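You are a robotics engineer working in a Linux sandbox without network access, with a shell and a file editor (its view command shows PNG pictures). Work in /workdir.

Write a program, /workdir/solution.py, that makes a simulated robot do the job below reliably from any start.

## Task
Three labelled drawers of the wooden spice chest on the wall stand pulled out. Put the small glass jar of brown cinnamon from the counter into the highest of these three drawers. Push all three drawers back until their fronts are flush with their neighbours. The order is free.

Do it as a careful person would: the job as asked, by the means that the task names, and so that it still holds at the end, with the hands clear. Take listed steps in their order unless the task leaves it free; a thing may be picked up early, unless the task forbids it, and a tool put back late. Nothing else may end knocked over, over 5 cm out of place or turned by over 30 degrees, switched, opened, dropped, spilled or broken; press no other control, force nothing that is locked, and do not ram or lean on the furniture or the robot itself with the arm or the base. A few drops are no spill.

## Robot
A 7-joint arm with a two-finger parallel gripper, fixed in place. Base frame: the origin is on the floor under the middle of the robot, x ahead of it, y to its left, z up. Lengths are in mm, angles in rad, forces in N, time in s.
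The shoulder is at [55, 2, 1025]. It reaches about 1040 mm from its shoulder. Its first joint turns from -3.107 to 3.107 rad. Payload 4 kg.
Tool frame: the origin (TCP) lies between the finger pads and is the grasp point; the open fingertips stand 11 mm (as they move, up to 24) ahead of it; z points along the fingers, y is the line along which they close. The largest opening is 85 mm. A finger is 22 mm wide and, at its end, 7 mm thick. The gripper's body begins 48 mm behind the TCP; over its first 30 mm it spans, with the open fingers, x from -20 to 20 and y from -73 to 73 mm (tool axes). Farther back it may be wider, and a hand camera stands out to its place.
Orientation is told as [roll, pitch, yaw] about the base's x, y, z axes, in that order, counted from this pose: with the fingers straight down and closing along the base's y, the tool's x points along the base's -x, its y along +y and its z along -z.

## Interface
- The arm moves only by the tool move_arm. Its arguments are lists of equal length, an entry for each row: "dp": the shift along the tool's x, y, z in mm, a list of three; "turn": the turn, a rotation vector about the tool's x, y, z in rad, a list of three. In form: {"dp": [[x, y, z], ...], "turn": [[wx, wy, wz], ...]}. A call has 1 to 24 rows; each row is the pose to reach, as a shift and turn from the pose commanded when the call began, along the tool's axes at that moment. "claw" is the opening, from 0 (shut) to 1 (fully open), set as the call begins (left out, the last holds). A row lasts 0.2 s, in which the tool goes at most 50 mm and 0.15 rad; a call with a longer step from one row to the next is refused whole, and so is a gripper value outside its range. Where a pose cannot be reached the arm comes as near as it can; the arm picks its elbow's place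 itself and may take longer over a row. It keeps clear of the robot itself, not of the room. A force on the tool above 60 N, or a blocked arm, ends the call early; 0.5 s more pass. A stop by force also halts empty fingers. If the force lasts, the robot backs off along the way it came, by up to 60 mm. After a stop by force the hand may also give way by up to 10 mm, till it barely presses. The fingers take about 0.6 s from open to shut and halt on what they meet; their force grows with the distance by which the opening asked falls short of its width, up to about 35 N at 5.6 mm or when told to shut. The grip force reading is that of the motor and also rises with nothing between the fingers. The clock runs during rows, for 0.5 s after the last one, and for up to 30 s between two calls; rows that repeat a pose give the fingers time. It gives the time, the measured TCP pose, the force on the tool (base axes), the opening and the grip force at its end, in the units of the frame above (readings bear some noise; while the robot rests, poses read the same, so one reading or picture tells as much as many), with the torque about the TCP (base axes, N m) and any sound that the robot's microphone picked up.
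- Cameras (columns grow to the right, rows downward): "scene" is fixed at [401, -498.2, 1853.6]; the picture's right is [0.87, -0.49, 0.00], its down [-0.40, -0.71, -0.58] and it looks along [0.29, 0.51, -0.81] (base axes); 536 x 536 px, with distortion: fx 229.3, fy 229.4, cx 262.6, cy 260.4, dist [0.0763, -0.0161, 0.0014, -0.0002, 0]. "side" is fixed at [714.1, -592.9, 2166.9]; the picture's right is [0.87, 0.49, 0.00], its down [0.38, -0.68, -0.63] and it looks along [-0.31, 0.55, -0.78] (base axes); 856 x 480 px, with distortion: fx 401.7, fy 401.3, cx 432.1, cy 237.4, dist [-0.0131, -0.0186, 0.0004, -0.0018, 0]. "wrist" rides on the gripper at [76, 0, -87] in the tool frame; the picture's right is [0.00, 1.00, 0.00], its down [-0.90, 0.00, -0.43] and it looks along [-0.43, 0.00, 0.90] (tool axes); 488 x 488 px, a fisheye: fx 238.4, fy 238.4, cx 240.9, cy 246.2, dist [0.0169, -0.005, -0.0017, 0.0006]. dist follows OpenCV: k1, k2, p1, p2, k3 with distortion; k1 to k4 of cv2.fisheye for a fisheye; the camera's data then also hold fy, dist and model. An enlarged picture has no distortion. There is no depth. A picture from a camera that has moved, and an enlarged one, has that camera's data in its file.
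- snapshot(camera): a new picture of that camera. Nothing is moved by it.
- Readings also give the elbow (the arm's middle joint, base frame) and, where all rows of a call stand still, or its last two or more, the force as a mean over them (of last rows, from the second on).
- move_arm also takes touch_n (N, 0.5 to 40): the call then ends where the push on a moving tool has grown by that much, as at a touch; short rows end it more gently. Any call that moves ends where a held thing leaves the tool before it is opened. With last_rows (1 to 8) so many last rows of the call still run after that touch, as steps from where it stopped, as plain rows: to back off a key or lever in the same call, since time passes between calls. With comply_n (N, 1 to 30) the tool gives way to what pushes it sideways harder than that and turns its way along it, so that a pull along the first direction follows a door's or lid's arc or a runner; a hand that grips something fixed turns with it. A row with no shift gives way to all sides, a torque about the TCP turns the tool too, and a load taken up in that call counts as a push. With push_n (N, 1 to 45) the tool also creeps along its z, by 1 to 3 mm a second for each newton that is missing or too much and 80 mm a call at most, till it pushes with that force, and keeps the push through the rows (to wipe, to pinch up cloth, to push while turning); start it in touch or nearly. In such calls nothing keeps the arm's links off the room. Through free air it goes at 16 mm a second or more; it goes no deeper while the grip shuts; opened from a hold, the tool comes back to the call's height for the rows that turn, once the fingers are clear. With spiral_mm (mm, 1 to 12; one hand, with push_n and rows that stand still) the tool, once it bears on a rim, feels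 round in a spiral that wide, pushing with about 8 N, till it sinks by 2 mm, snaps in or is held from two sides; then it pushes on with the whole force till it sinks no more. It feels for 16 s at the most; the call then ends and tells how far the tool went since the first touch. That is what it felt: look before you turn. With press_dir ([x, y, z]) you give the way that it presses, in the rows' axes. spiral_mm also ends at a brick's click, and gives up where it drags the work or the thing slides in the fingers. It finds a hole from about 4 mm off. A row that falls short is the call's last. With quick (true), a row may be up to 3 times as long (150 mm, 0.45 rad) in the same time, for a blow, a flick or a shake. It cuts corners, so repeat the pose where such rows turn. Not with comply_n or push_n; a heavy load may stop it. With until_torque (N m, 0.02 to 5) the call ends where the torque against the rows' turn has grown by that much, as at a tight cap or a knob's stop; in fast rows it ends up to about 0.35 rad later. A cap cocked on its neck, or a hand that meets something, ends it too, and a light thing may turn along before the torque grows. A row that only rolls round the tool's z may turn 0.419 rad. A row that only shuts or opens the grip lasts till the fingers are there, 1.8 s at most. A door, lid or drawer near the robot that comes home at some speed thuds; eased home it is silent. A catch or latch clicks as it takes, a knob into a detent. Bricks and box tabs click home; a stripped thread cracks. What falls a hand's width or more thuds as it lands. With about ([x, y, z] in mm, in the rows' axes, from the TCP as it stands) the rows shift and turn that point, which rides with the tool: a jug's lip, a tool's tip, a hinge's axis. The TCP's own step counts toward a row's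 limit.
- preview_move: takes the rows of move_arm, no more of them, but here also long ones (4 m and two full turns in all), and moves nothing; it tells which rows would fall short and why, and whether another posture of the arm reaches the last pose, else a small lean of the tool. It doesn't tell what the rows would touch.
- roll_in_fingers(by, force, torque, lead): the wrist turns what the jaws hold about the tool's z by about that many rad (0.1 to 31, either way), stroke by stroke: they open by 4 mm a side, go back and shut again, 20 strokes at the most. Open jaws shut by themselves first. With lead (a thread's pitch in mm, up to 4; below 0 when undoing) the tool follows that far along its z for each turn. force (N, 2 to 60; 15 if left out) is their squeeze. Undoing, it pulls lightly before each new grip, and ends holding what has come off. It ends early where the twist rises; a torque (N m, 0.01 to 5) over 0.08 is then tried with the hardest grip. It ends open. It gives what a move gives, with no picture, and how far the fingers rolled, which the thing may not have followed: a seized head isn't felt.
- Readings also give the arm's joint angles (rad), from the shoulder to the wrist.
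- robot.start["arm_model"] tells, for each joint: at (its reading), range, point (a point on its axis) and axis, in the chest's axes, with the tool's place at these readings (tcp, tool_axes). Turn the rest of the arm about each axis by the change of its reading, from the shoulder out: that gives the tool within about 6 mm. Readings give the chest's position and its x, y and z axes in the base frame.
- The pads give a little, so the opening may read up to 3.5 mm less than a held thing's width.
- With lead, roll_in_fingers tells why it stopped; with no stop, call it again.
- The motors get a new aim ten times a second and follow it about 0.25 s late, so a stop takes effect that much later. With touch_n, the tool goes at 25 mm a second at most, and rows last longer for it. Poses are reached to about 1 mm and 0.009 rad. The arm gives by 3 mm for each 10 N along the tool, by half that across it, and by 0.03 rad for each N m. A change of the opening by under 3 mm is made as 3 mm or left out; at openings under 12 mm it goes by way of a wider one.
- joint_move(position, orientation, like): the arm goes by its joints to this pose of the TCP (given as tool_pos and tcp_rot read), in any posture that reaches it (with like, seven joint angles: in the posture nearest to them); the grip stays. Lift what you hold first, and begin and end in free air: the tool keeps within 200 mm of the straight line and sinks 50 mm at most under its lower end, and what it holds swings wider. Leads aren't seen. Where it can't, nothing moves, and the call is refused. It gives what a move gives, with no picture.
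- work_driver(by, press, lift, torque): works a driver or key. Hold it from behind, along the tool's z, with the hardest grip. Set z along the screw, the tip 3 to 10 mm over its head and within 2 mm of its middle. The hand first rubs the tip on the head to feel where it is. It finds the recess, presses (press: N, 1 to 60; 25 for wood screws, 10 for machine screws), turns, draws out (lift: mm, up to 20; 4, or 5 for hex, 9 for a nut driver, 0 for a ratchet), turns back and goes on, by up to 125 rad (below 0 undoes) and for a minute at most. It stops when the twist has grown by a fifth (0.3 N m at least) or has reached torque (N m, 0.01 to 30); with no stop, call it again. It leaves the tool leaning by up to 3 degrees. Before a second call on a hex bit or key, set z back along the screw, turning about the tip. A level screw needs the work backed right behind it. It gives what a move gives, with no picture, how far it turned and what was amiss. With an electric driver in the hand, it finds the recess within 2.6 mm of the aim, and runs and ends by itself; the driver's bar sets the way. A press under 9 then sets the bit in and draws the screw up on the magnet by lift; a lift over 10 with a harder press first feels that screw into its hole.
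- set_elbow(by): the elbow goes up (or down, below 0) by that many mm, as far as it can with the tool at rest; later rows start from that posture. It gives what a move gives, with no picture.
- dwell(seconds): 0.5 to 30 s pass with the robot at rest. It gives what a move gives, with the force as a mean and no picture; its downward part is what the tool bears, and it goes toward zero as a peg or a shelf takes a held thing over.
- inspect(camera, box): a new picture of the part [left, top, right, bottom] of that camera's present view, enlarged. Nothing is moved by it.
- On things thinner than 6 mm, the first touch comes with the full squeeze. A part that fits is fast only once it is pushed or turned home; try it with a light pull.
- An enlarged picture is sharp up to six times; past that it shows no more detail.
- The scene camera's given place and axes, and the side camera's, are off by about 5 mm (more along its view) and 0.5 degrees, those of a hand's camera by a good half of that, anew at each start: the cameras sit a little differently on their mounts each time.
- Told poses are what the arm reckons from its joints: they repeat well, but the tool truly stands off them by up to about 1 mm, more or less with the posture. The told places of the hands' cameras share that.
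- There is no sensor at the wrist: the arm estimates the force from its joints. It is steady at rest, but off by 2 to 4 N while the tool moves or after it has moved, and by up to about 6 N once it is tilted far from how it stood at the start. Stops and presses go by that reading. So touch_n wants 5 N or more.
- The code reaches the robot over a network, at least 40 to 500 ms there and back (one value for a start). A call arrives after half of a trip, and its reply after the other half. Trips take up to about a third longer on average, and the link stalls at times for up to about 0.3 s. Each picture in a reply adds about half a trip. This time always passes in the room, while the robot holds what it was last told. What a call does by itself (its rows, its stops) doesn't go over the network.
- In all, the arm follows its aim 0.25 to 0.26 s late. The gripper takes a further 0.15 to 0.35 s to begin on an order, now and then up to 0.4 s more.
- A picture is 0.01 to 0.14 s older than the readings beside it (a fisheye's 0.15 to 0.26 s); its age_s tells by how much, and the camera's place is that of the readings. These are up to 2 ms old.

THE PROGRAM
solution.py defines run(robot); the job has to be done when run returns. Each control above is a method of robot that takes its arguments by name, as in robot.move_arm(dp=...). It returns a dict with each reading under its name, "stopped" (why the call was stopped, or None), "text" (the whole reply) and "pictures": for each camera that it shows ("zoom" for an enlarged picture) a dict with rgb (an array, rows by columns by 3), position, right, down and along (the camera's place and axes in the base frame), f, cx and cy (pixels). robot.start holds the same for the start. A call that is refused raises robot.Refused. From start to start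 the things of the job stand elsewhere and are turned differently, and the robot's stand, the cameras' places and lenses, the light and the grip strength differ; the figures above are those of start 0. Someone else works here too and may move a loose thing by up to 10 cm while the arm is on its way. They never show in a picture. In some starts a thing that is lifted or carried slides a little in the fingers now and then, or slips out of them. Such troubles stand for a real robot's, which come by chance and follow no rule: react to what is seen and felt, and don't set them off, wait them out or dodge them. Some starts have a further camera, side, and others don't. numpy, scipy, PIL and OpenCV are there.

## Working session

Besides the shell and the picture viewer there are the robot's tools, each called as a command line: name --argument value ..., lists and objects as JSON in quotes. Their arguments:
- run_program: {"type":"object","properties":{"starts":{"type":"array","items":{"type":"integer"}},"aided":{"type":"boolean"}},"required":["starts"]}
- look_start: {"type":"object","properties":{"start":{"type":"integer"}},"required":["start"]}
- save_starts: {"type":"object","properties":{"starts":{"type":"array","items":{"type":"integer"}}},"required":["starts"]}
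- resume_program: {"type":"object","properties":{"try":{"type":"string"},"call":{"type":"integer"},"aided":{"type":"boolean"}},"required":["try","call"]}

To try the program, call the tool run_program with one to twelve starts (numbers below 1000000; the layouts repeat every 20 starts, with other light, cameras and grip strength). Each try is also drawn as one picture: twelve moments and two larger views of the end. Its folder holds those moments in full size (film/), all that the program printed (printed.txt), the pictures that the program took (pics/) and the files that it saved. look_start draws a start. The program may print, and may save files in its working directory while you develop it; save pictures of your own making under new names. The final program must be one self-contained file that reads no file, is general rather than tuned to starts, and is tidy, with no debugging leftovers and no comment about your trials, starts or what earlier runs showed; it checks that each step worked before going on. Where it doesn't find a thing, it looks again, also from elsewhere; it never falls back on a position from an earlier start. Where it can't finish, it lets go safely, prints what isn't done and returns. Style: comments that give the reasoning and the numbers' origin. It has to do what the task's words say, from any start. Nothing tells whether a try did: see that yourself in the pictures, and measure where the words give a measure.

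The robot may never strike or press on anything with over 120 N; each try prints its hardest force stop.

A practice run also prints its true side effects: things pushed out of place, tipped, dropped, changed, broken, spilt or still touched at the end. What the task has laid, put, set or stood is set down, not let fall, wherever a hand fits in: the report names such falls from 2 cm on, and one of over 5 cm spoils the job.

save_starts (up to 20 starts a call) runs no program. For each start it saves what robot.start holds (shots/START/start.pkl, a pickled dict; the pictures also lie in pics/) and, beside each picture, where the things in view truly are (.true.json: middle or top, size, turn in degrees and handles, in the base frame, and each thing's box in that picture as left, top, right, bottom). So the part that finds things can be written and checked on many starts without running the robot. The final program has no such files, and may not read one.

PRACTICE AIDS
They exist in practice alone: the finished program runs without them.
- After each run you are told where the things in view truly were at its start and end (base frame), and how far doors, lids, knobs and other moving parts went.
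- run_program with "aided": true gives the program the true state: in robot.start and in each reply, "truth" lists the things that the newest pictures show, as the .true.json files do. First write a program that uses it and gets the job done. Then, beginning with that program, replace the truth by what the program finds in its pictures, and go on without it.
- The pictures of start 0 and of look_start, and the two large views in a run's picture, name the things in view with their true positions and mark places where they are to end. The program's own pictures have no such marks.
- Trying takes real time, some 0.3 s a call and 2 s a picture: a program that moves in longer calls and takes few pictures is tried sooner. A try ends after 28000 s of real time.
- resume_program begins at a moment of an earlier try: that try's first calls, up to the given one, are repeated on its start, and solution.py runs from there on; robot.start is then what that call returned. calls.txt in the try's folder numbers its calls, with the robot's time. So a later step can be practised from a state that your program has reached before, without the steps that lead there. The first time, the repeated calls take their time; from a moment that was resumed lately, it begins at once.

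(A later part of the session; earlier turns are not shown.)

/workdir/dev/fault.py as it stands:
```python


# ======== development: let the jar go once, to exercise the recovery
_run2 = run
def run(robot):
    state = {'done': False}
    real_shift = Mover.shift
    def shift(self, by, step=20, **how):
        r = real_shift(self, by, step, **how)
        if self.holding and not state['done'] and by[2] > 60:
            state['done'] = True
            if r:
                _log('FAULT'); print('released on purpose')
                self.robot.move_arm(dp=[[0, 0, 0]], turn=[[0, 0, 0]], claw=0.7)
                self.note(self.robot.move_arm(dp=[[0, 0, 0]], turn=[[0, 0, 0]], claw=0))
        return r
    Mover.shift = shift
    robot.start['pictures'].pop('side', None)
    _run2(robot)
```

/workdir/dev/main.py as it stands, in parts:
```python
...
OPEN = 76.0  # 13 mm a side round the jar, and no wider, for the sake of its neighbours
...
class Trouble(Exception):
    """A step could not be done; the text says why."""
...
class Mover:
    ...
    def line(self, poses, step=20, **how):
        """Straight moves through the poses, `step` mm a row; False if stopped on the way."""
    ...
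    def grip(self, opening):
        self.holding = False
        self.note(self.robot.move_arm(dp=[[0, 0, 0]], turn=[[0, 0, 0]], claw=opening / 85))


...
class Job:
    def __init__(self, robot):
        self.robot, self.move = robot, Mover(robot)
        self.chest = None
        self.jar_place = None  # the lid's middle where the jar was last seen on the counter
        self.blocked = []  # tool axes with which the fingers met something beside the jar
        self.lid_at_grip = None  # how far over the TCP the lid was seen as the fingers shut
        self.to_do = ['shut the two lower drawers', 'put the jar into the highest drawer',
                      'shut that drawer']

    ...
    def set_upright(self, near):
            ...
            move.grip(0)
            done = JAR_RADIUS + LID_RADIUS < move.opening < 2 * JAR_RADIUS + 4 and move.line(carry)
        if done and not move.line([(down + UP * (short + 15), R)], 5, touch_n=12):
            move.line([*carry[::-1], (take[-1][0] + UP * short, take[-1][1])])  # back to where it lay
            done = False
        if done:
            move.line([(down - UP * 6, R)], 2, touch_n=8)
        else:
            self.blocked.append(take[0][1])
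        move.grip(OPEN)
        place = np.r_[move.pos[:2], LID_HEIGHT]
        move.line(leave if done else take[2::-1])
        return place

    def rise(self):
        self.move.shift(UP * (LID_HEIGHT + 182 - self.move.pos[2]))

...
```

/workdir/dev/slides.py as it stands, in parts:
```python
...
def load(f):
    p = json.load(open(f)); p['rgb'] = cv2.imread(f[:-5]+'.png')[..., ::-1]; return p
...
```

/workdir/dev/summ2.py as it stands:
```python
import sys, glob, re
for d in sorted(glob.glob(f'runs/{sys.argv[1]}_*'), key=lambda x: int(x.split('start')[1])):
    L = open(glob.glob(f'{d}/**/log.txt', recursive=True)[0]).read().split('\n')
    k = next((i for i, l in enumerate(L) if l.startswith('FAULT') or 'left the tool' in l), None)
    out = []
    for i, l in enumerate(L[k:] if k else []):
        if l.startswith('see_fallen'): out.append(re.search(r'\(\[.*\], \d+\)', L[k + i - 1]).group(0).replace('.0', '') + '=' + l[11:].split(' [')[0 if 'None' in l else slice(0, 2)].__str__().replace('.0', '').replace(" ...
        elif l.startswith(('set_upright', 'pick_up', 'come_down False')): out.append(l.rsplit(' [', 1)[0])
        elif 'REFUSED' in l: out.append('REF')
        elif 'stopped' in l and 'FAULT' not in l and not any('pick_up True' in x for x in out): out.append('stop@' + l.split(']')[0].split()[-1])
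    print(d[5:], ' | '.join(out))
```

View /workdir/runs/026_start87/film.png

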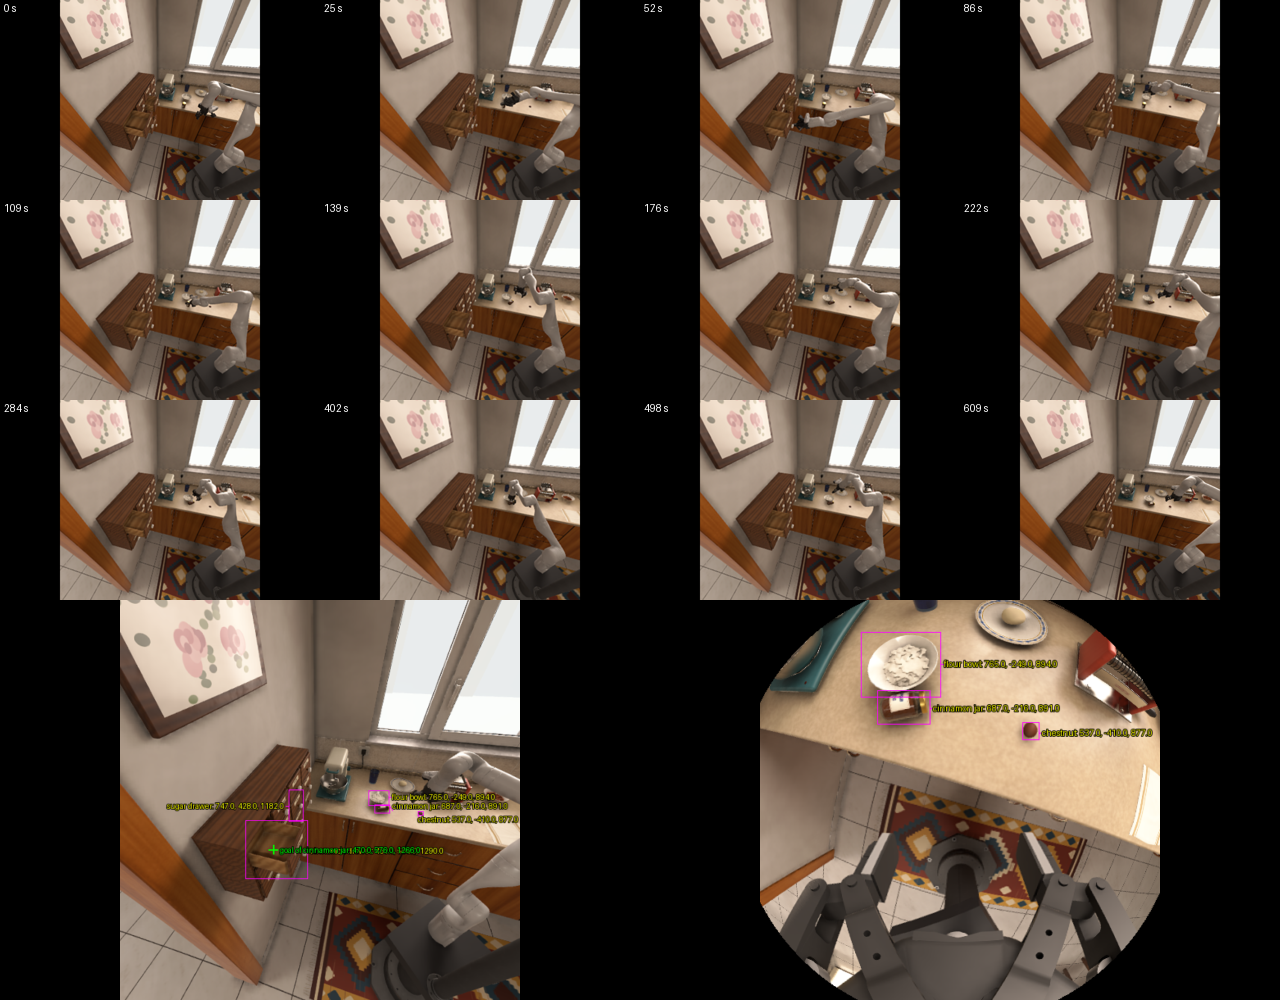

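```bash
cd /workdir && python dev/summ2.py 026; grep -n FAULT runs/026_start87/log.txt; awk '/FAULT/{f=1} f' runs/026_start87/log.txt | cut -c1-150 | head -150; ls runs/026_start87/pics | grep png | tr '\n' ' '
```

```text
026_start58 ([121, -691, 891], 90)=[([[158, -683],, 75, -692]], 0)] | ([121, -691, 891], 90)=[([[159, -679],, 78, -701]], 0)] | stop@899.1 | set_upright [ 180.3 -619.8  951. ] | ([185, -631, 891], 90)=[([[203, -671],, 165, -596]], 0)] | ([185, -631, 891], 90)=[([[201, -668],, 167, -591]], 0)] | stop@921. | set_upright [ 180.8 -620.2  951. ] | come_down False | pick_up False | stop@1000. | ([176, -640, 891], 90)=[([[206, -621],, 130, -655]], 0)] | ([176, -640, 891], 90)=[([[208, -615],, 140, -665]], 0)] | stop@896.7 | set_upright [ 236.5 -604.2  951. ] | ([242, -615, 891], 90)=[([[262, -656],, 223, -581]], 0)] | ([242, -615, 891], 90)=[([[260, -652],, 221, -577]], 0)] | stop@921.3 | set_upright [ 236.2 -604.6  951. ] | stop@991.7 | pick_up True
026_start87 ([712, -236, 891], 90)=[([[706, -200],, 723, -283]], 0)] | ([712, -236, 891], 90)=[([[706, -196],, 723, -279]], 0)] | stop@909.3 | set_upright [ 727.  -246.6  951. ] | ([706, -239, 891], 90)=[([[711, -199],, 703, -282]], 0)] | ([706, -239, 891], 90)=[([[705, -199],, 705, -283]], 0)] | set_upright [ 708.7 -247.9  951. ] | ([711, -237, 891], 90)=[([[719, -198],, 706, -281]], 0)] | ([711, -237, 891], 90)=[([[711, -196],, 707, -280]], 0)] | set_upright [ 708.7 -247.5  951. ] | ([704, -234, 891], 90)=[([[705, -194],, 705, -278]], 0)] | ([704, -234, 891], 90)=[([[707, -194],, 698, -277]], 0)] | set_upright [ 706.8 -243.4  951. ] | ([707, -230, 891], 90)=(None, 0) | set_upright None | ([707, -230, 891], 90)=[([[713, -190],, 705, -274]], 0)] | ([707, -230, 891], 90)=[([[714, -190],, 700, -273]], 0)] | set_upright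 [ 705.6 -242.1  951. ] | ([703, -229, 891], 90)=(None, 0) | set_upright None | ([703, -229, 891], 90)=[([[713, -190],, 696, -272]], 0)] | ([703, -229, 891], 90)=[([[711, -190],, 694, -272]], 0)] | set_upright [ 708.7 -239.7  951. ] | ([705, -226, 891], 90)=(None, 0) | set_upright None | ([705, -226, 891], 90)=[([[718, -185],, 696, -266]], 0)] | ([705, -226, 891], 90)=[([[714, -187],, 692, -268]], 0)] | set_upright [ 707.1 -236.8  951. ] | ([706, -222, 892], 90)=(None, 0) | set_upright None | ([706, -222, 892], 90)=[([[714, -181],, 696, -263]], 0)] | ([706, -222, 892], 90)=[([[716, -183],, 694, -265]], 0)] | set_upright [ 705.7 -234.6  951. ] | ([697, -219, 891], 90)=(None, 0) | set_upright None | ([697, -219, 891], 90)=[([[710, -179],, 688, -260]], 0)] | ([697, -219, 891], 90)=[([[710, -179],, 684, -259]], 0)] | stop@905.1 | set_upright [ 696.5 -231.4  951. ] | ([687, -216, 891], 90)=(None, 0) | set_upright None | ([687, -216, 891], 90)=(None, 0) | set_upright None
026_start103 ([67, -631, 891], 90)=[([[38, -608],, 100, -664]], 0)] | ([67, -631, 891], 90)=[([[32, -608],, 98, -660]], 0)] | stop@897.3 | set_upright [  18.6 -612.   951. ] | ([16, -623, 891], 90)=[([[4, -665],, 21, -583]], 0)] | ([16, -623, 891], 90)=[([[6, -663],, 23, -581]], 0)] | stop@920. | set_upright [  19.3 -612.6  951. ] | stop@968.7 | pick_up False | pick_up True
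118:FAULT
FAULT
   move_arm 114.1 [ 690.5 -171.7  999.8] F [-1.1 -0.1 -1. ] w 60.1   q [-0.71, 0.54, -0.65, 1.74, 1.18, 0.34, -1.02] 
   move_arm 115.6 [ 690.4 -171.7  999.5] F [-1.2  0.  -1.1] w 0.0   q [-0.71, 0.54, -0.65, 1.74, 1.18, 0.34, -1.02] 
   move_arm 116.7 [ 690.1 -171.8 1029.8] F [-0.5  0.4 -0.8] w 0.0   q [-0.78, 0.52, -0.76, 1.69, 1.05, 0.42, -0.87] 
   move_arm 118.2 [ 690.1 -172.1 1029.9] F [-0.4  0.7 -0.9] w 76.4   q [-0.78, 0.52, -0.76, 1.69, 1.05, 0.42, -0.87] 
route (3, 0.6) [0.3]
   joint_move 120.7 [ 714.6 -133.6 1231.2] F [-3.1 -0.3 -1. ] w 76.4   q [-0.78, 0.31, -0.84, 1.52, 0.91, 0.46, -0.78] ('like', [-0.82, 0.32, -0.9, 1.
   joint_move 122.0 [ 707.7 -113.5 1165.7] F [-0.9 -0.3 -0.1] w 76.4   q [-0.78, 0.38, -0.88, 1.55, 0.83, 0.51, -0.7] ('like', [-0.82, 0.4, -0.95, 1.5
   joint_move 124.2 [ 690.9 -171.4 1132.6] F [-0.9 -0.5 -0.6] w 76.4   q [-0.94, 0.51, -1.08, 1.47, 0.88, 0.73, -0.63] ('like', [-0.93, 0.5, -1.05, 1.
travel True [0.0]
go_to_best (array([ 0.7, -0.2, -0.7]), 77) [0.4]
  snap 19 ([712.0, -236.0, 891.0], 90) 120.0
see_jar None [0.0]
route (1, 0.8) [0.0]
   joint_move 127.2 [ 528.4 -127.  1132.1] F [-0.3 -1.2  0.4] w 76.4   q [-1.12, 0.36, -1.24, 1.44, 0.48, 1.25, -0.38] ('like', [-1.15, 0.4, -1.31, 1.
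travel True [0.0]
go_to_best (array([ 0.3, -0.1, -0.9]), 86) [0.2]
  snap 20 ([712.0, -236.0, 891.0], 90) 120.0
see_fallen ([[706.0, -200.0], [723.0, -283.0]], 0) [0.8]
route (1, 0.8) [0.0]
   joint_move 130.7 [ 714.5 -241.5 1132.9] F [-2.4  0.2 -0.3] w 76.4   q [-0.87, 0.57, -0.92, 1.32, 0.82, 0.75, -0.55] ('like', [-0.87, 0.57, -0.92, 1
travel True [0.0]
go_to_best (array([ 0.7, -0.2, -0.7]), 73) [0.1]
  snap 21 ([712.0, -236.0, 891.0], 90) 120.0
see_fallen ([[706.0, -196.0], [723.0, -279.0]], 0) [0.3]
route (1, 2.0) [0.0]
   joint_move 136.0 [ 646.3 -281.8 1063.6] F [-0.7  0.2  0.6] w 76.4   q [-0.52, 0.61, -0.3, 1.04, 0.38, 1.2, -0.75] ('like', [-0.51, 0.61, -0.28, 1.0
   joint_move 138.6 [ 613.8 -208.  1106.4] F [-1.  -0.2 -0.7] w 76.4   q [-0.14, 0.65, 0.35, 0.77, -0.07, 1.64, -0.95] ('like', [-0.15, 0.65, 0.36, 0.
travel True [0.0]
go_to_best (array([ 0. , -0.2, -1. ]), 63) [2.3]
   move_arm 144.1 [ 681.9 -235.2 1012.3] F [-1.1 -0.1  1. ] w 76.4   q [-0.2, 0.88, 0.34, 0.63, -0.12, 1.56, -0.97] 
   move_arm 149.6 [ 716.9 -247.3  911.9] F [ 0.3 -0.3  5. ] w 76.8   q [-0.21, 1.03, 0.32, 0.63, -0.14, 1.4, -0.98] 
   move_arm 151.0 [ 720.  -246.4  909.3] F [0.6 0.6 1.5] w 76.4 stopped in row 3: the force on the tool changed by as much as was asked; the commanded
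   move_arm 152.0 [ 720.1 -246.9  910.7] F [ 1.  -0.1  0.8] w 76.8   q [-0.21, 1.02, 0.32, 0.65, -0.14, 1.37, -0.98] 
   move_arm 157.7 [ 724.3 -245.4  928.3] F [ 5.5 -0.4 20.5] w 43.6   q [-0.2, 1.01, 0.32, 0.63, -0.14, 1.4, -0.98] 
   move_arm 160.9 [ 727.  -246.6  943.3] F [-0.5 -0.3  0. ] w 76.0   q [-0.21, 0.98, 0.32, 0.65, -0.14, 1.37, -0.98] 
   move_arm 164.0 [ 605.3 -208.4 1073.2] F [-0.7 -2.6 -0.1] w 76.0   q [-0.13, 0.61, 0.35, 0.95, -0.06, 1.5, -0.95] 
set_upright [ 727.  -246.6  951. ] [3.8]
route (1, 1.4) [0.0]
   joint_move 166.4 [ 673.2 -238.1 1083.6] F [-0.6 -0.1  0.4] w 76.0   q [-0.24, 0.53, 0.18, 1.12, -0.03, 1.06, -0.47] ('like', [-0.24, 0.53, 0.17, 1.
   joint_move 168.8 [ 727.2 -246.6 1133.4] F [0.3 0.4 0.6] w 76.0   q [-0.35, 0.45, 0.02, 1.29, -0.02, 0.62, 0.01] ('like', [-0.36, 0.45, -0.0, 1.29, 
travel True [0.0]
go_to_best (array([ 0.7, -0.2, -0.7]), 80) [0.1]
  snap 22 ([706.0, -239.0, 891.0], 90) 120.0
see_jar None [0.0]
route (1, 0.6) [0.0]
   joint_move 171.9 [ 569.1 -187.8 1132.3] F [-0.2 -0.8  0.3] w 76.0   q [-0.34, 0.29, 0.02, 1.29, -0.01, 1.21, 0.01] ('like', [-0.36, 0.3, 0.0, 1.29,
travel True [0.0]
go_to_best (array([ 0.3, -0.1, -0.9]), 89) [0.2]
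  snap 23 ([706.0, -239.0, 891.0], 90) 120.0
see_fallen ([[711.0, -199.0], [703.0, -282.0]], 0) [0.7]
route (1, 0.6) [0.0]
   joint_move 175.7 [ 707.  -241.2 1132.8] F [ 0.3 -0.7 -0.6] w 76.0   q [-0.35, 0.4, 0.02, 1.36, -0.03, 0.6, 0.02] ('like', [-0.36, 0.4, -0.0, 1.37, 
travel True [0.0]
go_to_best (array([ 0.7, -0.2, -0.7]), 83) [0.1]
  snap 24 ([706.0, -239.0, 891.0], 90) 120.0
see_fallen ([[705.0, -199.0], [705.0, -283.0]], 0) [0.3]
route (1, 2.3) [0.0]
   joint_move 181.1 [ 680.1 -232.  1110.1] F [ 0.3 -0.1 -0.3] w 76.0   q [-0.49, 0.44, -0.14, 1.26, -0.04, 0.85, 0.68] ('like', [-0.49, 0.44, -0.13, 1
   joint_move 183.9 [ 645.1 -221.5 1102.7] F [ 0.7 -0.6  0.2] w 76.0   q [-0.64, 0.49, -0.29, 1.16, -0.07, 1.1, 1.36] ('like', [-0.63, 0.48, -0.29, 1.
   joint_move 186.8 [ 602.9 -210.7 1113.3] F [-0.8  0.4 -1.1] w 76.0   q [-0.79, 0.53, -0.47, 1.06, -0.07, 1.35, 2.02] ('like', [-0.77, 0.53, -0.44, 1
travel True [0.0]
go_to_best (array([ 0.3,  0.2, -0.9]), 56) [2.0]
   move_arm 192.3 [ 669.8 -237.3 1018.9] F [ 0.  -0.4 -0.8] w 76.0   q [-0.71, 0.74, -0.43, 0.99, -0.02, 1.21, 2.03] 
   move_arm 197.8 [ 705.  -251.1  916.3] F [ 1.1  0.7 -0.3] w 76.0   q [-0.68, 0.91, -0.41, 0.99, 0.01, 1.05, 2.05] 
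   move_arm 199.1 [ 705.  -250.6  904.1] F [-0.1 -1.2  0.4] w 76.0   q [-0.67, 0.91, -0.38, 1.02, -0.01, 1.01, 2.07] 
   move_arm 204.8 [ 708.6 -248.2  909.6] F [1.8 1.6 1.9] w 56.4   q [-0.69, 0.9, -0.4, 1.04, -0.01, 0.98, 2.09] 
   move_arm 206.8 [ 708.7 -247.9  909.5] F [ 0.  -0.3 -0.7] w 76.4   q [-0.69, 0.9, -0.4, 1.04, -0.01, 0.98, 2.1] 
   move_arm 210.2 [ 605.3 -212.  1110.3] F [-1.1  0.3 -0.1] w 76.4   q [-0.75, 0.55, -0.43, 1.02, -0.07, 1.38, 1.99] 
set_upright [ 708.7 -247.9  951. ] [3.3]
route (1, 2.2) [0.0]
   joint_move 213.3 [ 648.2 -223.9 1101.9] F [-0.3 -0.7 -1. ] w 76.4   q [-0.6, 0.5, -0.25, 1.13, -0.07, 1.12, 1.34] ('like', [-0.62, 0.5, -0.29, 1.13
   joint_move 216.1 [ 682.6 -236.7 1109.4] F [-1.5  0.7 -2.7] w 76.4   q [-0.47, 0.45, -0.11, 1.24, -0.04, 0.86, 0.68] ('like', [-0.5, 0.45, -0.14, 1.
   joint_move 218.8 [ 708.9 -247.7 1133.3] F [-0.4 -0.1  0.1] w 76.4   q [-0.37, 0.41, 0.0, 1.35, -0.01, 0.59, 0.01] ('like', [-0.37, 0.41, -0.0, 1.35
travel True [0.0]
go_to_best (array([ 0.7, -0.3, -0.7]), 83) [0.1]
  snap 25 ([711.0, -237.0, 891.0], 90) 120.0
see_jar None [0.0]
route (1, 0.6) [0.0]
   joint_move 221.9 [ 550.8 -187.8 1132.4] F [ 0.6 -2.4  0.4] w 76.4   q [-0.36, 0.25, 0.01, 1.35, -0.01, 1.19, 0.01] ('like', [-0.37, 0.25, 0.0, 1.34
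travel True [0.0]
go_to_best (array([ 0.3, -0.1, -0.9]), 90) [0.2]
  snap 26 ([711.0, -237.0, 891.0], 90) 120.0
see_fallen ([[719.0, -198.0], [706.0, -281.0]], 0) [0.7]
route (1, 0.6) [0.0]
   joint_move 225.5 [ 713.  -239.4 1133. ] F [-1.3 -0.9 -1.7] w 76.4   q [-0.35, 0.41, 0.01, 1.35, -0.01, 0.6, 0.01] ('like', [-0.36, 0.41, -0.0, 1.35
travel True [0.0]
go_to_best (array([ 0.7, -0.2, -0.7]), 83) [0.1]
  snap 27 ([711.0, -237.0, 891.0], 90) 120.0
see_fallen ([[711.0, -196.0], [707.0, -280.0]], 0) [0.3]
route (1, 1.9) [0.0]
   joint_move 230.2 [ 686.8 -229.6 1097.6] F [-0.4  0.  -0.9] w 76.4   q [-0.21, 0.48, 0.14, 1.21, 0.08, 0.91, -0.44] ('like', [-0.21, 0.48, 0.13, 1.2
   joint_move 232.5 [ 648.7 -222.2 1087.3] F [-0.4 -1.7  1.2] w 76.4   q [-0.06, 0.55, 0.27, 1.09, 0.19, 1.2, -0.93] ('like', [-0.07, 0.55, 0.26, 1.09
   joint_move 234.7 [ 605.5 -209.  1106.4] F [-0.6  0.8  0.7] w 76.4   q [0.08, 0.62, 0.4, 0.95, 0.28, 1.51, -1.39] ('like', [0.07, 0.62, 0.38, 0.95, 
travel True [0.0]
go_to_best (array([-0. , -0.5, -0.9]), 65) [2.0]
   move_arm 240.2 [ 673.8 -234.6 1012.3] F [-0.2  0.8  2. ] w 76.4   q [0.01, 0.85, 0.39, 0.82, 0.24, 1.41, -1.41] 
   move_arm 245.7 [ 707.7 -247.7  909.9] F [-1.7  0.7  1.6] w 76.4   q [-0.02, 1.02, 0.38, 0.8, 0.21, 1.27, -1.46] 
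   move_arm 247.0 [ 710.8 -246.7  900.1] F [0.9 1.  7.2] w 77.2   q [-0.01, 1.03, 0.38, 0.82, 0.2, 1.24, -1.48] 
   move_arm 252.7 [ 713.4 -246.1  907.6] F [-0.2  0.2 13.8] w 58.8   q [-0.0, 1.0, 0.38, 0.86, 0.21, 1.2, -1.49] 
   move_arm 254.0 [ 708.7 -247.5  895.6] F [-0.5 -1.6  2. ] w 76.0   q [-0.01, 1.03, 0.38, 0.81, 0.2, 1.25, -1.48] 
   move_arm 257.5 [ 604.5 -209.1 1106.4] F [-1.  -0.9  1. ] w 76.0   q [0.09, 0.62, 0.42, 0.96, 0.27, 1.5, -1.38] 
set_upright [ 708.7 -247.5  951. ] [3.2]
route (1, 1.8) [0.0]
   joint_move 260.5 [ 666.1 -231.9 1089.2] F [-0.8 -0.8  1.4] w 76.0   q [-0.15, 0.51, 0.19, 1.16, 0.16, 1.04, -0.71] ('like', [-0.14, 0.51, 0.21, 1.1
   joint_move 263.4 [ 709.  -247.2 1133.1] F [-1.3  1.1 -1.3] w 76.0   q [-0.37, 0.41, 0.0, 1.35, -0.0, 0.6, 0.0] ('like', [-0.37, 0.41, -0.0, 1.35, -
travel True [0.0]
go_to_best (array([ 0.7, -0.3, -0.7]), 83) [0.1]
  snap 28 ([704.0, -234.0, 891.0], 90) 120.0
see_jar None [0.0]
route (1, 0.6) [0.0]
   joint_move 266.5 [ 551.3 -187.9 1132.5] F [-0.8 -0.8 -0.3] w 76.0   q [-0.37, 0.26, 0.0, 1.34, -0.01, 1.2, 0.01] ('like', [-0.37, 0.25, 0.0, 1.35, 
travel True [0.0]
go_to_best (array([ 0.3, -0.1, -0.9]), 89) [0.2]
  snap 29 ([704.0, -234.0, 891.0], 90) 120.0
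see_fallen ([[705.0, -194.0], [705.0, -278.0]], 0) [0.8]
route (1, 0.6) [0.0]
   joint_move 270.4 [ 704.7 -235.9 1133.7] F [-0.1  0.3 -0.5] w 76.0   q [-0.35, 0.39, 0.0, 1.38, -0.01, 0.58, 0.01] ('like', [-0.35, 0.39, -0.0, 1.38
travel True [0.0]
go_to_best (array([ 0.7, -0.2, -0.7]), 84) [0.1]
  snap 30 ([704.0, -234.0, 891.0], 90) 120.0
see_fallen ([[707.0, -194.0], [698.0, -277.0]], 0) [0.3]
route (1, 1.5) [0.0]
   joint_move 275.8 [ 654.1 -228.6 1112.2] F [-0.7 -1.  -0.1] w 76.0   q [-0.16, 0.38, 0.27, 1.34, -0.08, 0.86, -0.61] ('like', [-0.16, 0.38, 0.28, 1.
   joint_move 278.4 [ 598.9 -206.3 1113.6] F [ 0.   0.9 -1.5] w 76.0   q [0.03, 0.38, 0.54, 1.28, -0.15, 1.14, -1.24] ('like', [0.04, 0.38, 0.55, 1.28
travel True [0.0]
go_to_best (array([ 0.3, -0.2, -0.9]), 57) [2.1]
   move_arm 283.9 [ 667.8 -231.7 1019.8] F [-0.1 -0.2 -0.8] w 76.0   q [-0.06, 0.6, 0.48, 1.23, -0.25, 0.98, -1.19] 
   move_arm 289.4 [ 701.9 -246.1  916.6] F [-0.2 -1.4  0.6] w 76.0   q [-0.1, 0.77, 0.44, 1.26, -0.31, 0.8, -1.17] 
   move_arm 290.7 [ 701.2 -245.9  902.8] F [ 0.8 -0.9  1.3] w 76.0   q [-0.1, 0.79, 0.44, 1.28, -0.32, 0.76, -1.16] 
   move_arm 296.4 [ 705.1 -244.1  909.2] F [1.2 1.5 5.1] w 55.2   q [-0.09, 0.77, 0.43, 1.31, -0.32, 0.71, -1.15] 
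   move_arm 298.6 [ 706.8 -243.4  913.2] F [-0.3 -1.9 -0.6] w 76.0   q [-0.09, 0.75, 0.43, 1.34, -0.32, 0.67, -1.14] 
   move_arm 302.1 [ 593.1 -207.9 1103.3] F [-1.2  0.  -0.1] w 76.0   q [0.03, 0.37, 0.54, 1.33, -0.14, 1.1, -1.23] 
set_upright [ 706.8 -243.4  951. ] [3.5]
route (1, 1.5) [0.0]
   joint_move 304.9 [ 652.3 -231.  1107.4] F [-1.1  0.1  0.6] w 76.0   q [-0.15, 0.39, 0.29, 1.35, -0.08, 0.85, -0.6] ('like', [-0.17, 0.38, 0.27, 1.3
   joint_move 307.5 [ 706.3 -243.5 1133.5] F [-0.7 -0.2 -0.5] w 76.0   q [-0.34, 0.4, 0.04, 1.37, -0.04, 0.58, 0.03] ('like', [-0.36, 0.4, -0.0, 1.36,
travel True [0.0]
go_to_best (array([ 0.7, -0.2, -0.7]), 84) [0.1]
  snap 31 ([707.0, -230.0, 891.0], 90) 120.0
see_jar None [0.0]
route (1, 0.6) [0.0]
   joint_move 310.8 [ 549.2 -184.4 1132.2] F [ 0.8  0.5 -1.4] w 76.0   q [-0.33, 0.24, 0.05, 1.36, -0.02, 1.18, 0.02] ('like', [-0.36, 0.25, 0.0, 1.36
travel True [0.0]
go_to_best (array([ 0.3, -0.1, -0.9]), 90) [0.2]
  snap 32 ([707.0, -230.0, 891.0], 90) 120.0
see_fallen (None, 0) [0.1]
set_upright None [0.3]
route (1, 0.3) [0.0]
   joint_move 312.8 [ 513.1 -229.4 1191.7] F [ 0.1 -0.1 -0.9] w 76.0   q [-0.45, 0.22, 0.04, 1.21, -0.01, 1.37, 0.01] ('like', [-0.47, 0.22, 0.0, 1.21
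000_scene.png 000_side.png 000_wrist.png 009_wrist.png 015_wrist.png 024_wrist.png 031_wrist.png 036_wrist.png 043_wrist.png 049_wrist.png 053_wrist.png 057_wrist.png 059_wrist.png 062_wrist.png 066_wrist.png 069_wrist.png 072_wrist.png 074_wrist.png 077_wrist.png 079_wrist.png 081_wrist.png 085_wrist.png 096_wrist.png 098_wrist.png 101_wrist.png 117_wrist.png 119_wrist.png 122_wrist.png 138_wrist.png 141_wrist.png 143_wrist.png 157_wrist.png 160_wrist.png 162_wrist.png 175_wrist.png 177_wrist.png 179_wrist.png 182_wrist.png 185_wrist.png 187_wrist.png 202_wrist.png 204_wrist.png 206_wrist.png 209_wrist.png 211_wrist.png 214_wrist.png 227_wrist.png 230_wrist.png 232_wrist.png 235_wrist.png 237_wrist.png 239_wrist.png 254_wrist.png 256_wrist.png 258_wrist.png 260_wrist.png 262_wrist.png 264_wrist.png 278_wrist.png 280_wrist.png 282_wrist.png 285_wrist.png 287_wrist.png 289_wrist.png 305_wrist.png 307_wrist.png 309_wrist.png 311_wrist.png 313_wrist.png 
```

```bash
cd /workdir && python - <<'E'
import pickle, numpy as np
R = pickle.load(open('runs/026_start87/pics.pkl','rb'))
last=None
for i,r in enumerate(R):
    t={o['name']:o for o in r['truth'] or []}
    if 'flour bowl' in t and 'cinnamon jar' in t:
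        b,j=t['flour bowl'],t['cinnamon jar']
        s=(b['centre'],j['centre'])
        if s!=last: print(i,b['centre'],j['centre'],round(float(np.linalg.norm(np.subtract(b['centre'],j['centre'])[:2]))))
        last=s
print({k:v for k,v in b.items()})
E
for n in 021 022; do python dev/summ2.py $n | sed -E 's/\(\[[^|]*\| //g' | cut -c1-420; done
```

```text
6 [812.0, -246.0, 894.0] [704.0, -104.0, 909.0] 178
10 [812.0, -246.0, 894.0] [690.0, -172.0, 909.0] 143
18 [812.0, -246.0, 894.0] [690.0, -171.0, 909.0] 143
19 [812.0, -246.0, 894.0] [712.0, -236.0, 891.0] 100
22 [784.0, -239.0, 894.0] [706.0, -239.0, 891.0] 78
25 [787.0, -242.0, 894.0] [711.0, -237.0, 891.0] 76
28 [781.0, -248.0, 894.0] [704.0, -234.0, 891.0] 78
31 [785.0, -250.0, 894.0] [707.0, -230.0, 891.0] 81
37 [778.0, -250.0, 894.0] [703.0, -229.0, 891.0] 78
43 [778.0, -253.0, 894.0] [705.0, -226.0, 891.0] 78
49 [772.0, -254.0, 896.0] [706.0, -222.0, 892.0] 73
55 [772.0, -253.0, 894.0] [697.0, -219.0, 891.0] 82
61 [765.0, -249.0, 894.0] [687.0, -216.0, 891.0] 85
{'name': 'flour bowl', 'centre': [765.0, -249.0, 894.0], 'size': [134.0, 136.0, 55.0], 'yaw': 100.0, 'tilt': 0, 'foot_top_z': [867.0, 922.0]}
021_start41 come_down False | pick_up False | pick_up True
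021_start42 stop@917.6 | set_upright [ 481.1 -358.2  951. ] | stop@1060.8 | stop@905.3 | set_upright [ 397.3 -382.2  951. ] | stop@905.1 | set_upright [ 397.5 -382.3  951. ] | stop@902.6 | set_upright [ 397.6 -382.   951. ] | stop@901.5 | set_upright [ 397.2 -381.6  951. ] | stop@903.6 | set_upright [ 397.8 -381.5  951. ] | stop@903.7 | set_upright [ 395.8 -381.4  951. ] | stop@901. | set_upright [ 397.8 -383.   951.
021_start44 stop@905.4 | set_upright [ 159.2 -747.2  951. ] | stop@912.4 | set_upright [ 166.4 -747.5  951. ] | stop@905.7 | set_upright [ 168.4 -745.   951. ] | stop@911.8 | set_upright [ 166.5 -748.7  951. ] | stop@897.1 | set_upright [  61.1 -470.2  951. ] | stop@923.3 | set_upright [  34.5 -708.4  951. ] | come_down False | pick_up False | pick_up True
021_start46 stop@1066.8 | set_upright None | set_upright None | set_upright None | set_upright None | set_upright None | set_upright None
021_start47 stop@896.9 | set_upright [ 431.  -372.1  951. ] | stop@921.1 | set_upright [ 702.5 -104.1  951. ] | pick_up True
021_start49 stop@897.5 | set_upright [  59.5 -466.4  951. ] | stop@896.6 | set_upright [  57.  -678.6  951. ] | stop@923.9 | set_upright [  56.2 -678.6  951. ] | pick_up True
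021_start53 set_upright None
021_start58 stop@965. | set_upright [ 104.5 -661.4  951. ] | stop@896.5 | set_upright [ 181.1 -619.5  951. ] | stop@920.6 | set_upright [ 181.4 -619.6  951. ] | pick_up True
022_start42 stop@920.2 | set_upright [ 482.6 -357.8  951. ] | pick_up True
022_start44 stop@905.4 | set_upright [  60.5 -470.3  951. ] | stop@922.6 | set_upright [  35.1 -708.1  951. ] | pick_up True
022_start46 pick_up True
022_start58 stop@898.4 | set_upright [ 181.3 -620.2  951. ] | set_upright [ 171.6 -571.9  951. ] | stop@922.7 | set_upright [ 180.7 -619.4  951. ] | pick_up True
022_start65 stop@920.8 | set_upright [ 202.2 -527.9  951. ] | pick_up True
022_start70 stop@897.1 | set_upright [  61.  -520.3  951. ] | stop@920.6 | set_upright [  92.1 -652.9  951. ] | pick_up True
022_start73 set_upright None
022_start76 set_upright [  16.1 -773.5  951. ] | stop@918.9 | set_upright [  15.5 -773.   951. ] | pick_up True | REF
```

```bash
cd /workdir && python - <<'E'
from PIL import Image
ims=[Image.open(f'runs/026_start87/pics/{n}_wrist.png').crop((90,40,400,330)).resize((620,580),Image.LANCZOS) for n in ('098','101')]
W=Image.new('RGB',(1240,580))
for k,i in enumerate(ims): W.paste(i,(620*k,0))
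W.save('dev/bowl87.png')
E
sed -n 84,120p runs/026_start87/calls.txt | cut -c1-170
```

```text
84 149.6 s move_arm
85 151.0 s move_arm
86 152.0 s move_arm
87 157.7 s move_arm
88 160.9 s move_arm
89 164.0 s move_arm
90 166.4 s joint_move
91 168.8 s joint_move
92 169.0 s snapshot
93 171.9 s joint_move
94 172.1 s snapshot
95 175.7 s joint_move
96 175.9 s snapshot
97 181.1 s joint_move
98 183.9 s joint_move
99 186.8 s joint_move
100 192.3 s move_arm
101 197.8 s move_arm
102 199.1 s move_arm
103 204.8 s move_arm
104 206.8 s move_arm
105 210.2 s move_arm
106 213.3 s joint_move
107 216.1 s joint_move
108 218.8 s joint_move
109 219.0 s snapshot
110 221.9 s joint_move
111 222.1 s snapshot
112 225.5 s joint_move
113 225.7 s snapshot
114 230.2 s joint_move
115 232.5 s joint_move
116 234.7 s joint_move
117 240.2 s move_arm
118 245.7 s move_arm
119 247.0 s move_arm
120 252.7 s move_arm
```

View /workdir/dev/bowl87.png

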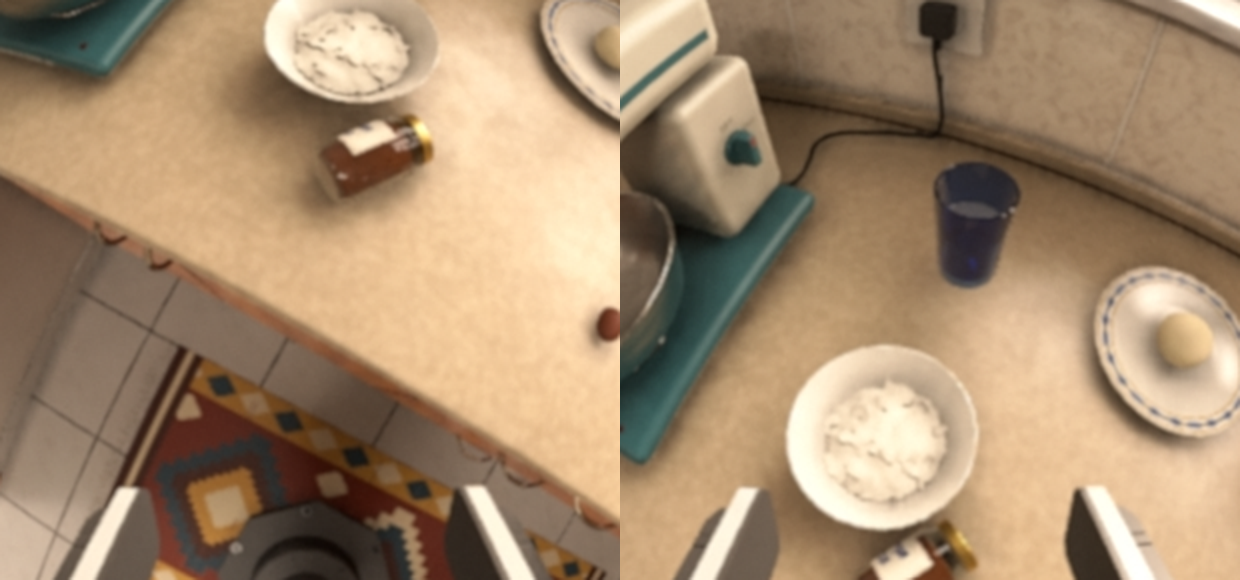

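```bash
cd /workdir && python - <<'E'
s=open('dev/main.py').read()
def rep(a,b):
    global s
    assert s.count(a)==1,a
    s=s.replace(a,b)
rep("""        self.lid_at_grip = None  # how far""","""        self.missed = 0  # grips at the fallen jar that came to nothing
        self.lid_at_grip = None  # how far""")
rep("""            self.blocked.append(take[0][1])
        move.grip(OPEN)
""","""            self.blocked.append(take[0][1])
            self.missed += 1
        move.grip(OPEN)
""")
rep("""        move.line(leave if done else take[2::-1])
        return place
""","""        move.line(leave if done else take[2::-1])
        if self.missed == 3:  # each may drag the neighbour along, which has to stay in its place
            raise Trouble('the fallen jar lies too close to something else to be gripped')
        return place
""")
open('dev/main.py','w').write(s)
E
diff dev/good4.py dev/main.py; cat dev/main.py dev/wrap.py dev/fault.py > solution.py && python -m py_compile solution.py
```

```text
752a753
>         self.missed = 0  # grips at the fallen jar that came to nothing
1034a1036
>             self.missed += 1
1037a1040,1041
>         if self.missed == 3:  # each may drag the neighbour along, which has to stay in its place
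>             raise Trouble('the fallen jar lies too close to something else to be gripped')
```

run_program --starts '[87,44,42,70]' --aided true

```text
start 87: the program ran to its end; ended at 304 s after 151 calls; force stops 0; side effects: spice on the floor; picture: runs/027_start87/film.png
truly, at the start (base frame, mm): cinnamon jar middle [704.0, -104.0, 909.0], turned 139.0 degrees; cinnamon drawer middle [450.0, 556.0, 1290.0], slid to 120.0 (shut 0.0, open 125.0); sugar drawer middle [690.0, 372.0, 1182.0], slid to 80.0 (shut 0.0, open 125.0); walnut drawer middle [570.0, 464.0, 1074.0], slid to 100.0 (shut 0.0, open 125.0)
truly, at the end (base frame, mm): cinnamon jar middle [659.0, 10.0, 24.0], turned -27.0 degrees; cinnamon drawer middle [450.0, 556.0, 1290.0], slid to 120.0 (shut 0.0, open 125.0); sugar drawer middle [747.0, 428.0, 1182.0], slid to -0.0 (shut 0.0, open 125.0); walnut drawer middle [641.0, 534.0, 1074.0], slid to -0.0 (shut 0.0, open 125.0); chestnut middle [537.0, -410.0, 877.0], turned 135.0 degrees; white dough cloth middle [195.0, -722.0, 868.0], its own corners [[338.0, -715.0, 868.0], [193.0, -581.0, 868.0], [58.0, -727.0, 868.0], [203.0, -860.0, 868.0]], 100% lying open; noodle roller crank middle [473.0, -785.0, 923.0], turned to -0.0 degrees (shut 0.0, open 360.0)
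truly, parts that move: cinnamon drawer slides from 0 (shut) to 125 (open) mm: 120 at the start, 120 to 120 on the way, 120 at the end; sugar drawer slides from 0 (shut) to 125 (open) mm: 80 at the start, -0 to 80 on the way, -0 at the end; walnut drawer slides from 0 (shut) to 125 (open) mm: 100 at the start, -0 to 100 on the way, -0 at the end; aniseed drawer slides from 0 (shut) to 125 (open) mm: 0 at the start, 0 to 0 on the way, 0 at the end; sage drawer slides from 0 (shut) to 125 (open) mm: 0 at the start, 0 to 0 on the way, 0 at the end; mahlab drawer slides from 0 (shut) to 125 (open) mm: 0 at the start, 0 to 0 on the way, 0 at the end; linden drawer slides from 0 (shut) to 125 (open) mm: 0 at the start, 0 to 0 on the way, 0 at the end; soap drawer slides from 0 (shut) to 125 (open) mm: 0 at the start, 0 to 0 on the way, 0 at the end
released on purpose
Stopped: did not find the jar on the counter. Not done: put the jar into the highest drawer; shut that drawer.

start 44: the program ran to its end; ended at 369 s after 175 calls; force stops 0; side effects: none; picture: runs/027_start44/film.png
truly, at the start (base frame, mm): cinnamon jar middle [32.0, -710.0, 909.0], turned 51.0 degrees; cinnamon drawer middle [511.0, 175.0, 1290.0], slid to 120.0 (shut 0.0, open 125.0); sugar drawer middle [551.0, -125.0, 1182.0], slid to 80.0 (shut 0.0, open 125.0); walnut drawer middle [531.0, 25.0, 1074.0], slid to 100.0 (shut 0.0, open 125.0); walnut middle [536.0, 10.0, 1062.0], turned -88.0 degrees; sugar cube middle [554.0, -103.0, 1161.0], turned -84.0 degrees; walnut middle [537.0, 66.0, 1062.0], turned -103.0 degrees; sugar cube middle [583.0, -102.0, 1161.0], turned -70.0 degrees; walnut middle [588.0, 11.0, 1062.0], turned -107.0 degrees; sage drawer middle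 [631.0, 25.0, 1182.0], slid to 0.0 (shut 0.0, open 125.0); bay leaf drawer middle [631.0, -125.0, 1074.0], slid to 0.0 (shut 0.0, open 125.0); aniseed drawer middle [631.0, 25.0, 1290.0], slid to 0.0 (shut 0.0, open 125.0); mahlab drawer middle [631.0, -125.0, 1290.0], slid to 0.0 (shut 0.0, open 125.0); linden drawer middle [631.0, 175.0, 1182.0], slid to 0.0 (shut 0.0, open 125.0); garlic drawer middle [631.0, 175.0, 1074.0], slid to 0.0 (shut 0.0, open 125.0); tea drawer middle [631.0, -275.0, 1182.0], slid to -0.0 (shut 0.0, open 125.0)
truly, at the end (base frame, mm): cinnamon jar middle [648.0, 175.0, 1305.0], turned -139.0 degrees; cinnamon drawer middle [631.0, 175.0, 1290.0], slid to -0.0 (shut 0.0, open 125.0); sugar drawer middle [631.0, -125.0, 1182.0], slid to -0.0 (shut 0.0, open 125.0); walnut drawer middle [631.0, 25.0, 1074.0], slid to -0.0 (shut 0.0, open 125.0); mahlab drawer middle [631.0, -125.0, 1290.0], slid to 0.0 (shut 0.0, open 125.0); aniseed drawer middle [631.0, 25.0, 1290.0], slid to 0.0 (shut 0.0, open 125.0); sage drawer middle [631.0, 25.0, 1182.0], slid to 0.0 (shut 0.0, open 125.0); sugar cube middle [634.0, -103.0, 1161.0], turned -84.0 degrees; soap drawer middle [631.0, -275.0, 1290.0], slid to 0.0 (shut 0.0, open 125.0); sugar cube middle [663.0, -102.0, 1161.0], turned -70.0 degrees
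truly, parts that move: cinnamon drawer slides from 0 (shut) to 125 (open) mm: 120 at the start, -0 to 120 on the way, -0 at the end; sugar drawer slides from 0 (shut) to 125 (open) mm: 80 at the start, -0 to 80 on the way, -0 at the end; walnut drawer slides from 0 (shut) to 125 (open) mm: 100 at the start, -0 to 100 on the way, -0 at the end; sage drawer slides from 0 (shut) to 125 (open) mm: 0 at the start, 0 to 0 on the way, 0 at the end; bay leaf drawer slides from 0 (shut) to 125 (open) mm: 0 at the start, 0 to 0 on the way, 0 at the end; aniseed drawer slides from 0 (shut) to 125 (open) mm: 0 at the start, 0 to 0 on the way, 0 at the end; mahlab drawer slides from 0 (shut) to 125 (open) mm: 0 at the start, 0 to 0 on the way, 0 at the end; linden drawer slides from 0 (shut) to 125 (open) mm: 0 at the start, 0 to 0 on the way, 0 at the end
released on purpose
The jar stands in the highest drawer, and the three drawers are flush.

start 42: the program ran to its end; ended at 359 s after 163 calls; force stops 0; side effects: none; picture: runs/027_start42/film.png
truly, at the start (base frame, mm): cinnamon jar middle [483.0, -357.0, 909.0], turned 166.0 degrees; cinnamon drawer middle [308.0, 626.0, 1290.0], slid to 120.0 (shut 0.0, open 125.0); sugar drawer middle [549.0, 443.0, 1182.0], slid to 80.0 (shut 0.0, open 125.0); walnut drawer middle [428.0, 534.0, 1074.0], slid to 100.0 (shut 0.0, open 125.0); flour bowl middle [670.0, -175.0, 894.0], turned 135.0 degrees; chestnut middle [396.0, -339.0, 877.0], turned 135.0 degrees; dough mixer hook middle [870.0, 35.0, 970.0], turned to 0.0 degrees (shut 0.0, open 360.0); dough mixer head middle [923.0, -18.0, 1101.0], turned to -0.0 degrees (shut 0.0, open 55.0); mixer bowl middle [873.0, 32.0, 936.0], turned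 135.0 degrees
truly, at the end (base frame, mm): cinnamon jar middle [406.0, 721.0, 1305.0], turned 127.0 degrees; cinnamon drawer middle [393.0, 711.0, 1290.0], slid to -0.0 (shut 0.0, open 125.0); sugar drawer middle [605.0, 499.0, 1182.0], slid to -0.0 (shut 0.0, open 125.0); walnut drawer middle [499.0, 605.0, 1074.0], slid to -0.0 (shut 0.0, open 125.0); sage drawer middle [499.0, 605.0, 1182.0], slid to 0.0 (shut 0.0, open 125.0); mahlab drawer middle [605.0, 499.0, 1290.0], slid to 0.0 (shut 0.0, open 125.0); aniseed drawer middle [499.0, 605.0, 1290.0], slid to 0.0 (shut 0.0, open 125.0); bay leaf drawer middle [605.0, 499.0, 1074.0], slid to 0.0 (shut 0.0, open 125.0); tea drawer middle [711.0, 393.0, 1182.0], slid to -0.0 (shut 0.0, open 125.0); linden drawer middle [393.0, 711.0, 1182.0], slid to 0.0 (shut 0.0, open 125.0); soap drawer middle [711.0, 393.0, 1290.0], slid to 0.0 (shut 0.0, open 125.0); clove drawer middle [711.0, 393.0, 1074.0], slid to 0.0 (shut 0.0, open 125.0); garlic drawer middle [393.0, 711.0, 1074.0], slid to 0.0 (shut 0.0, open 125.0)
truly, parts that move: cinnamon drawer slides from 0 (shut) to 125 (open) mm: 120 at the start, -0 to 120 on the way, -0 at the end; sugar drawer slides from 0 (shut) to 125 (open) mm: 80 at the start, -0 to 80 on the way, -0 at the end; walnut drawer slides from 0 (shut) to 125 (open) mm: 100 at the start, -0 to 100 on the way, -0 at the end; dough mixer hook turns from 0 (shut) to 360 (open) degrees: 0 at the start, 0 to 0 on the way, 0 at the end; dough mixer head turns from 0 (shut) to 55 (open) degrees: -0 at the start, -0 to -0 on the way, -0 at the end; soap drawer slides from 0 (shut) to 125 (open) mm: 0 at the start, 0 to 0 on the way, 0 at the end; linden drawer slides from 0 (shut) to 125 (open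) mm: 0 at the start, 0 to 0 on the way, 0 at the end; sage drawer slides from 0 (shut) to 125 (open) mm: 0 at the start, 0 to 0 on the way, 0 at the end
released on purpose
The jar stands in the highest drawer, and the three drawers are flush.

start 70: the program ran to its end; ended at 330 s after 155 calls; force stops 0; side effects: none; picture: runs/027_start70/film.png
truly, at the start (base frame, mm): cinnamon jar middle [167.0, -612.0, 909.0], turned -21.0 degrees; cinnamon drawer middle [661.0, 125.0, 1290.0], slid to 120.0 (shut 0.0, open 125.0); sugar drawer middle [701.0, -175.0, 1182.0], slid to 80.0 (shut 0.0, open 125.0); walnut drawer middle [681.0, -25.0, 1074.0], slid to 100.0 (shut 0.0, open 125.0); walnut middle [686.0, -40.0, 1062.0], turned -88.0 degrees; walnut middle [687.0, 16.0, 1062.0], turned -103.0 degrees; sugar cube middle [706.0, -122.0, 1161.0], turned -102.0 degrees; sugar cube middle [704.0, -153.0, 1161.0], turned -84.0 degrees; walnut middle [738.0, -39.0, 1062.0], turned -107.0 degrees; sugar cube middle [736.0, -124.0, 1161.0], turned -73.0 degrees; walnut middle [737.0, 12.0, 1062.0], turned -99.0 degrees; sugar cube middle [733.0, -152.0, 1161.0], turned -70.0 degrees; sage drawer middle [781.0, -25.0, 1182.0], slid to 0.0 (shut 0.0, open 125.0); bay leaf drawer middle [781.0, -175.0, 1074.0], slid to 0.0 (shut 0.0, open 125.0); aniseed drawer middle [781.0, -25.0, 1290.0], slid to 0.0 (shut 0.0, open 125.0); linden drawer middle [781.0, 125.0, 1182.0], slid to 0.0 (shut 0.0, open 125.0)
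truly, at the end (base frame, mm): cinnamon jar middle [800.0, 125.0, 1305.0], turned -1.0 degrees; cinnamon drawer middle [781.0, 125.0, 1290.0], slid to -0.0 (shut 0.0, open 125.0); sugar drawer middle [781.0, -175.0, 1182.0], slid to -0.0 (shut 0.0, open 125.0); walnut drawer middle [781.0, -25.0, 1074.0], slid to -0.0 (shut 0.0, open 125.0); mahlab drawer middle [781.0, -175.0, 1290.0], slid to 0.0 (shut 0.0, open 125.0); aniseed drawer middle [781.0, -25.0, 1290.0], slid to 0.0 (shut 0.0, open 125.0); sage drawer middle [781.0, -25.0, 1182.0], slid to 0.0 (shut 0.0, open 125.0); sugar cube middle [786.0, -122.0, 1161.0], turned -102.0 degrees; sugar cube middle [784.0, -153.0, 1161.0], turned -84.0 degrees; soap drawer middle [781.0, -325.0, 1290.0], slid to 0.0 (shut 0.0, open 125.0); sugar cube middle [813.0, -152.0, 1161.0], turned -70.0 degrees; sugar cube middle [816.0, -124.0, 1161.0], turned -73.0 degrees
truly, parts that move: cinnamon drawer slides from 0 (shut) to 125 (open) mm: 120 at the start, -0 to 120 on the way, -0 at the end; sugar drawer slides from 0 (shut) to 125 (open) mm: 80 at the start, -0 to 80 on the way, -0 at the end; walnut drawer slides from 0 (shut) to 125 (open) mm: 100 at the start, -0 to 100 on the way, -0 at the end; sage drawer slides from 0 (shut) to 125 (open) mm: 0 at the start, 0 to 0 on the way, 0 at the end; bay leaf drawer slides from 0 (shut) to 125 (open) mm: 0 at the start, 0 to 0 on the way, 0 at the end; aniseed drawer slides from 0 (shut) to 125 (open) mm: 0 at the start, 0 to 0 on the way, 0 at the end; linden drawer slides from 0 (shut) to 125 (open) mm: 0 at the start, 0 to 0 on the way, 0 at the end; garlic drawer slides from 0 (shut) to 125 (open) mm: 0 at the start, 0 to 0 on the way, 0 at the end
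released on purpose
The jar stands in the highest drawer, and the three drawers are flush.
```

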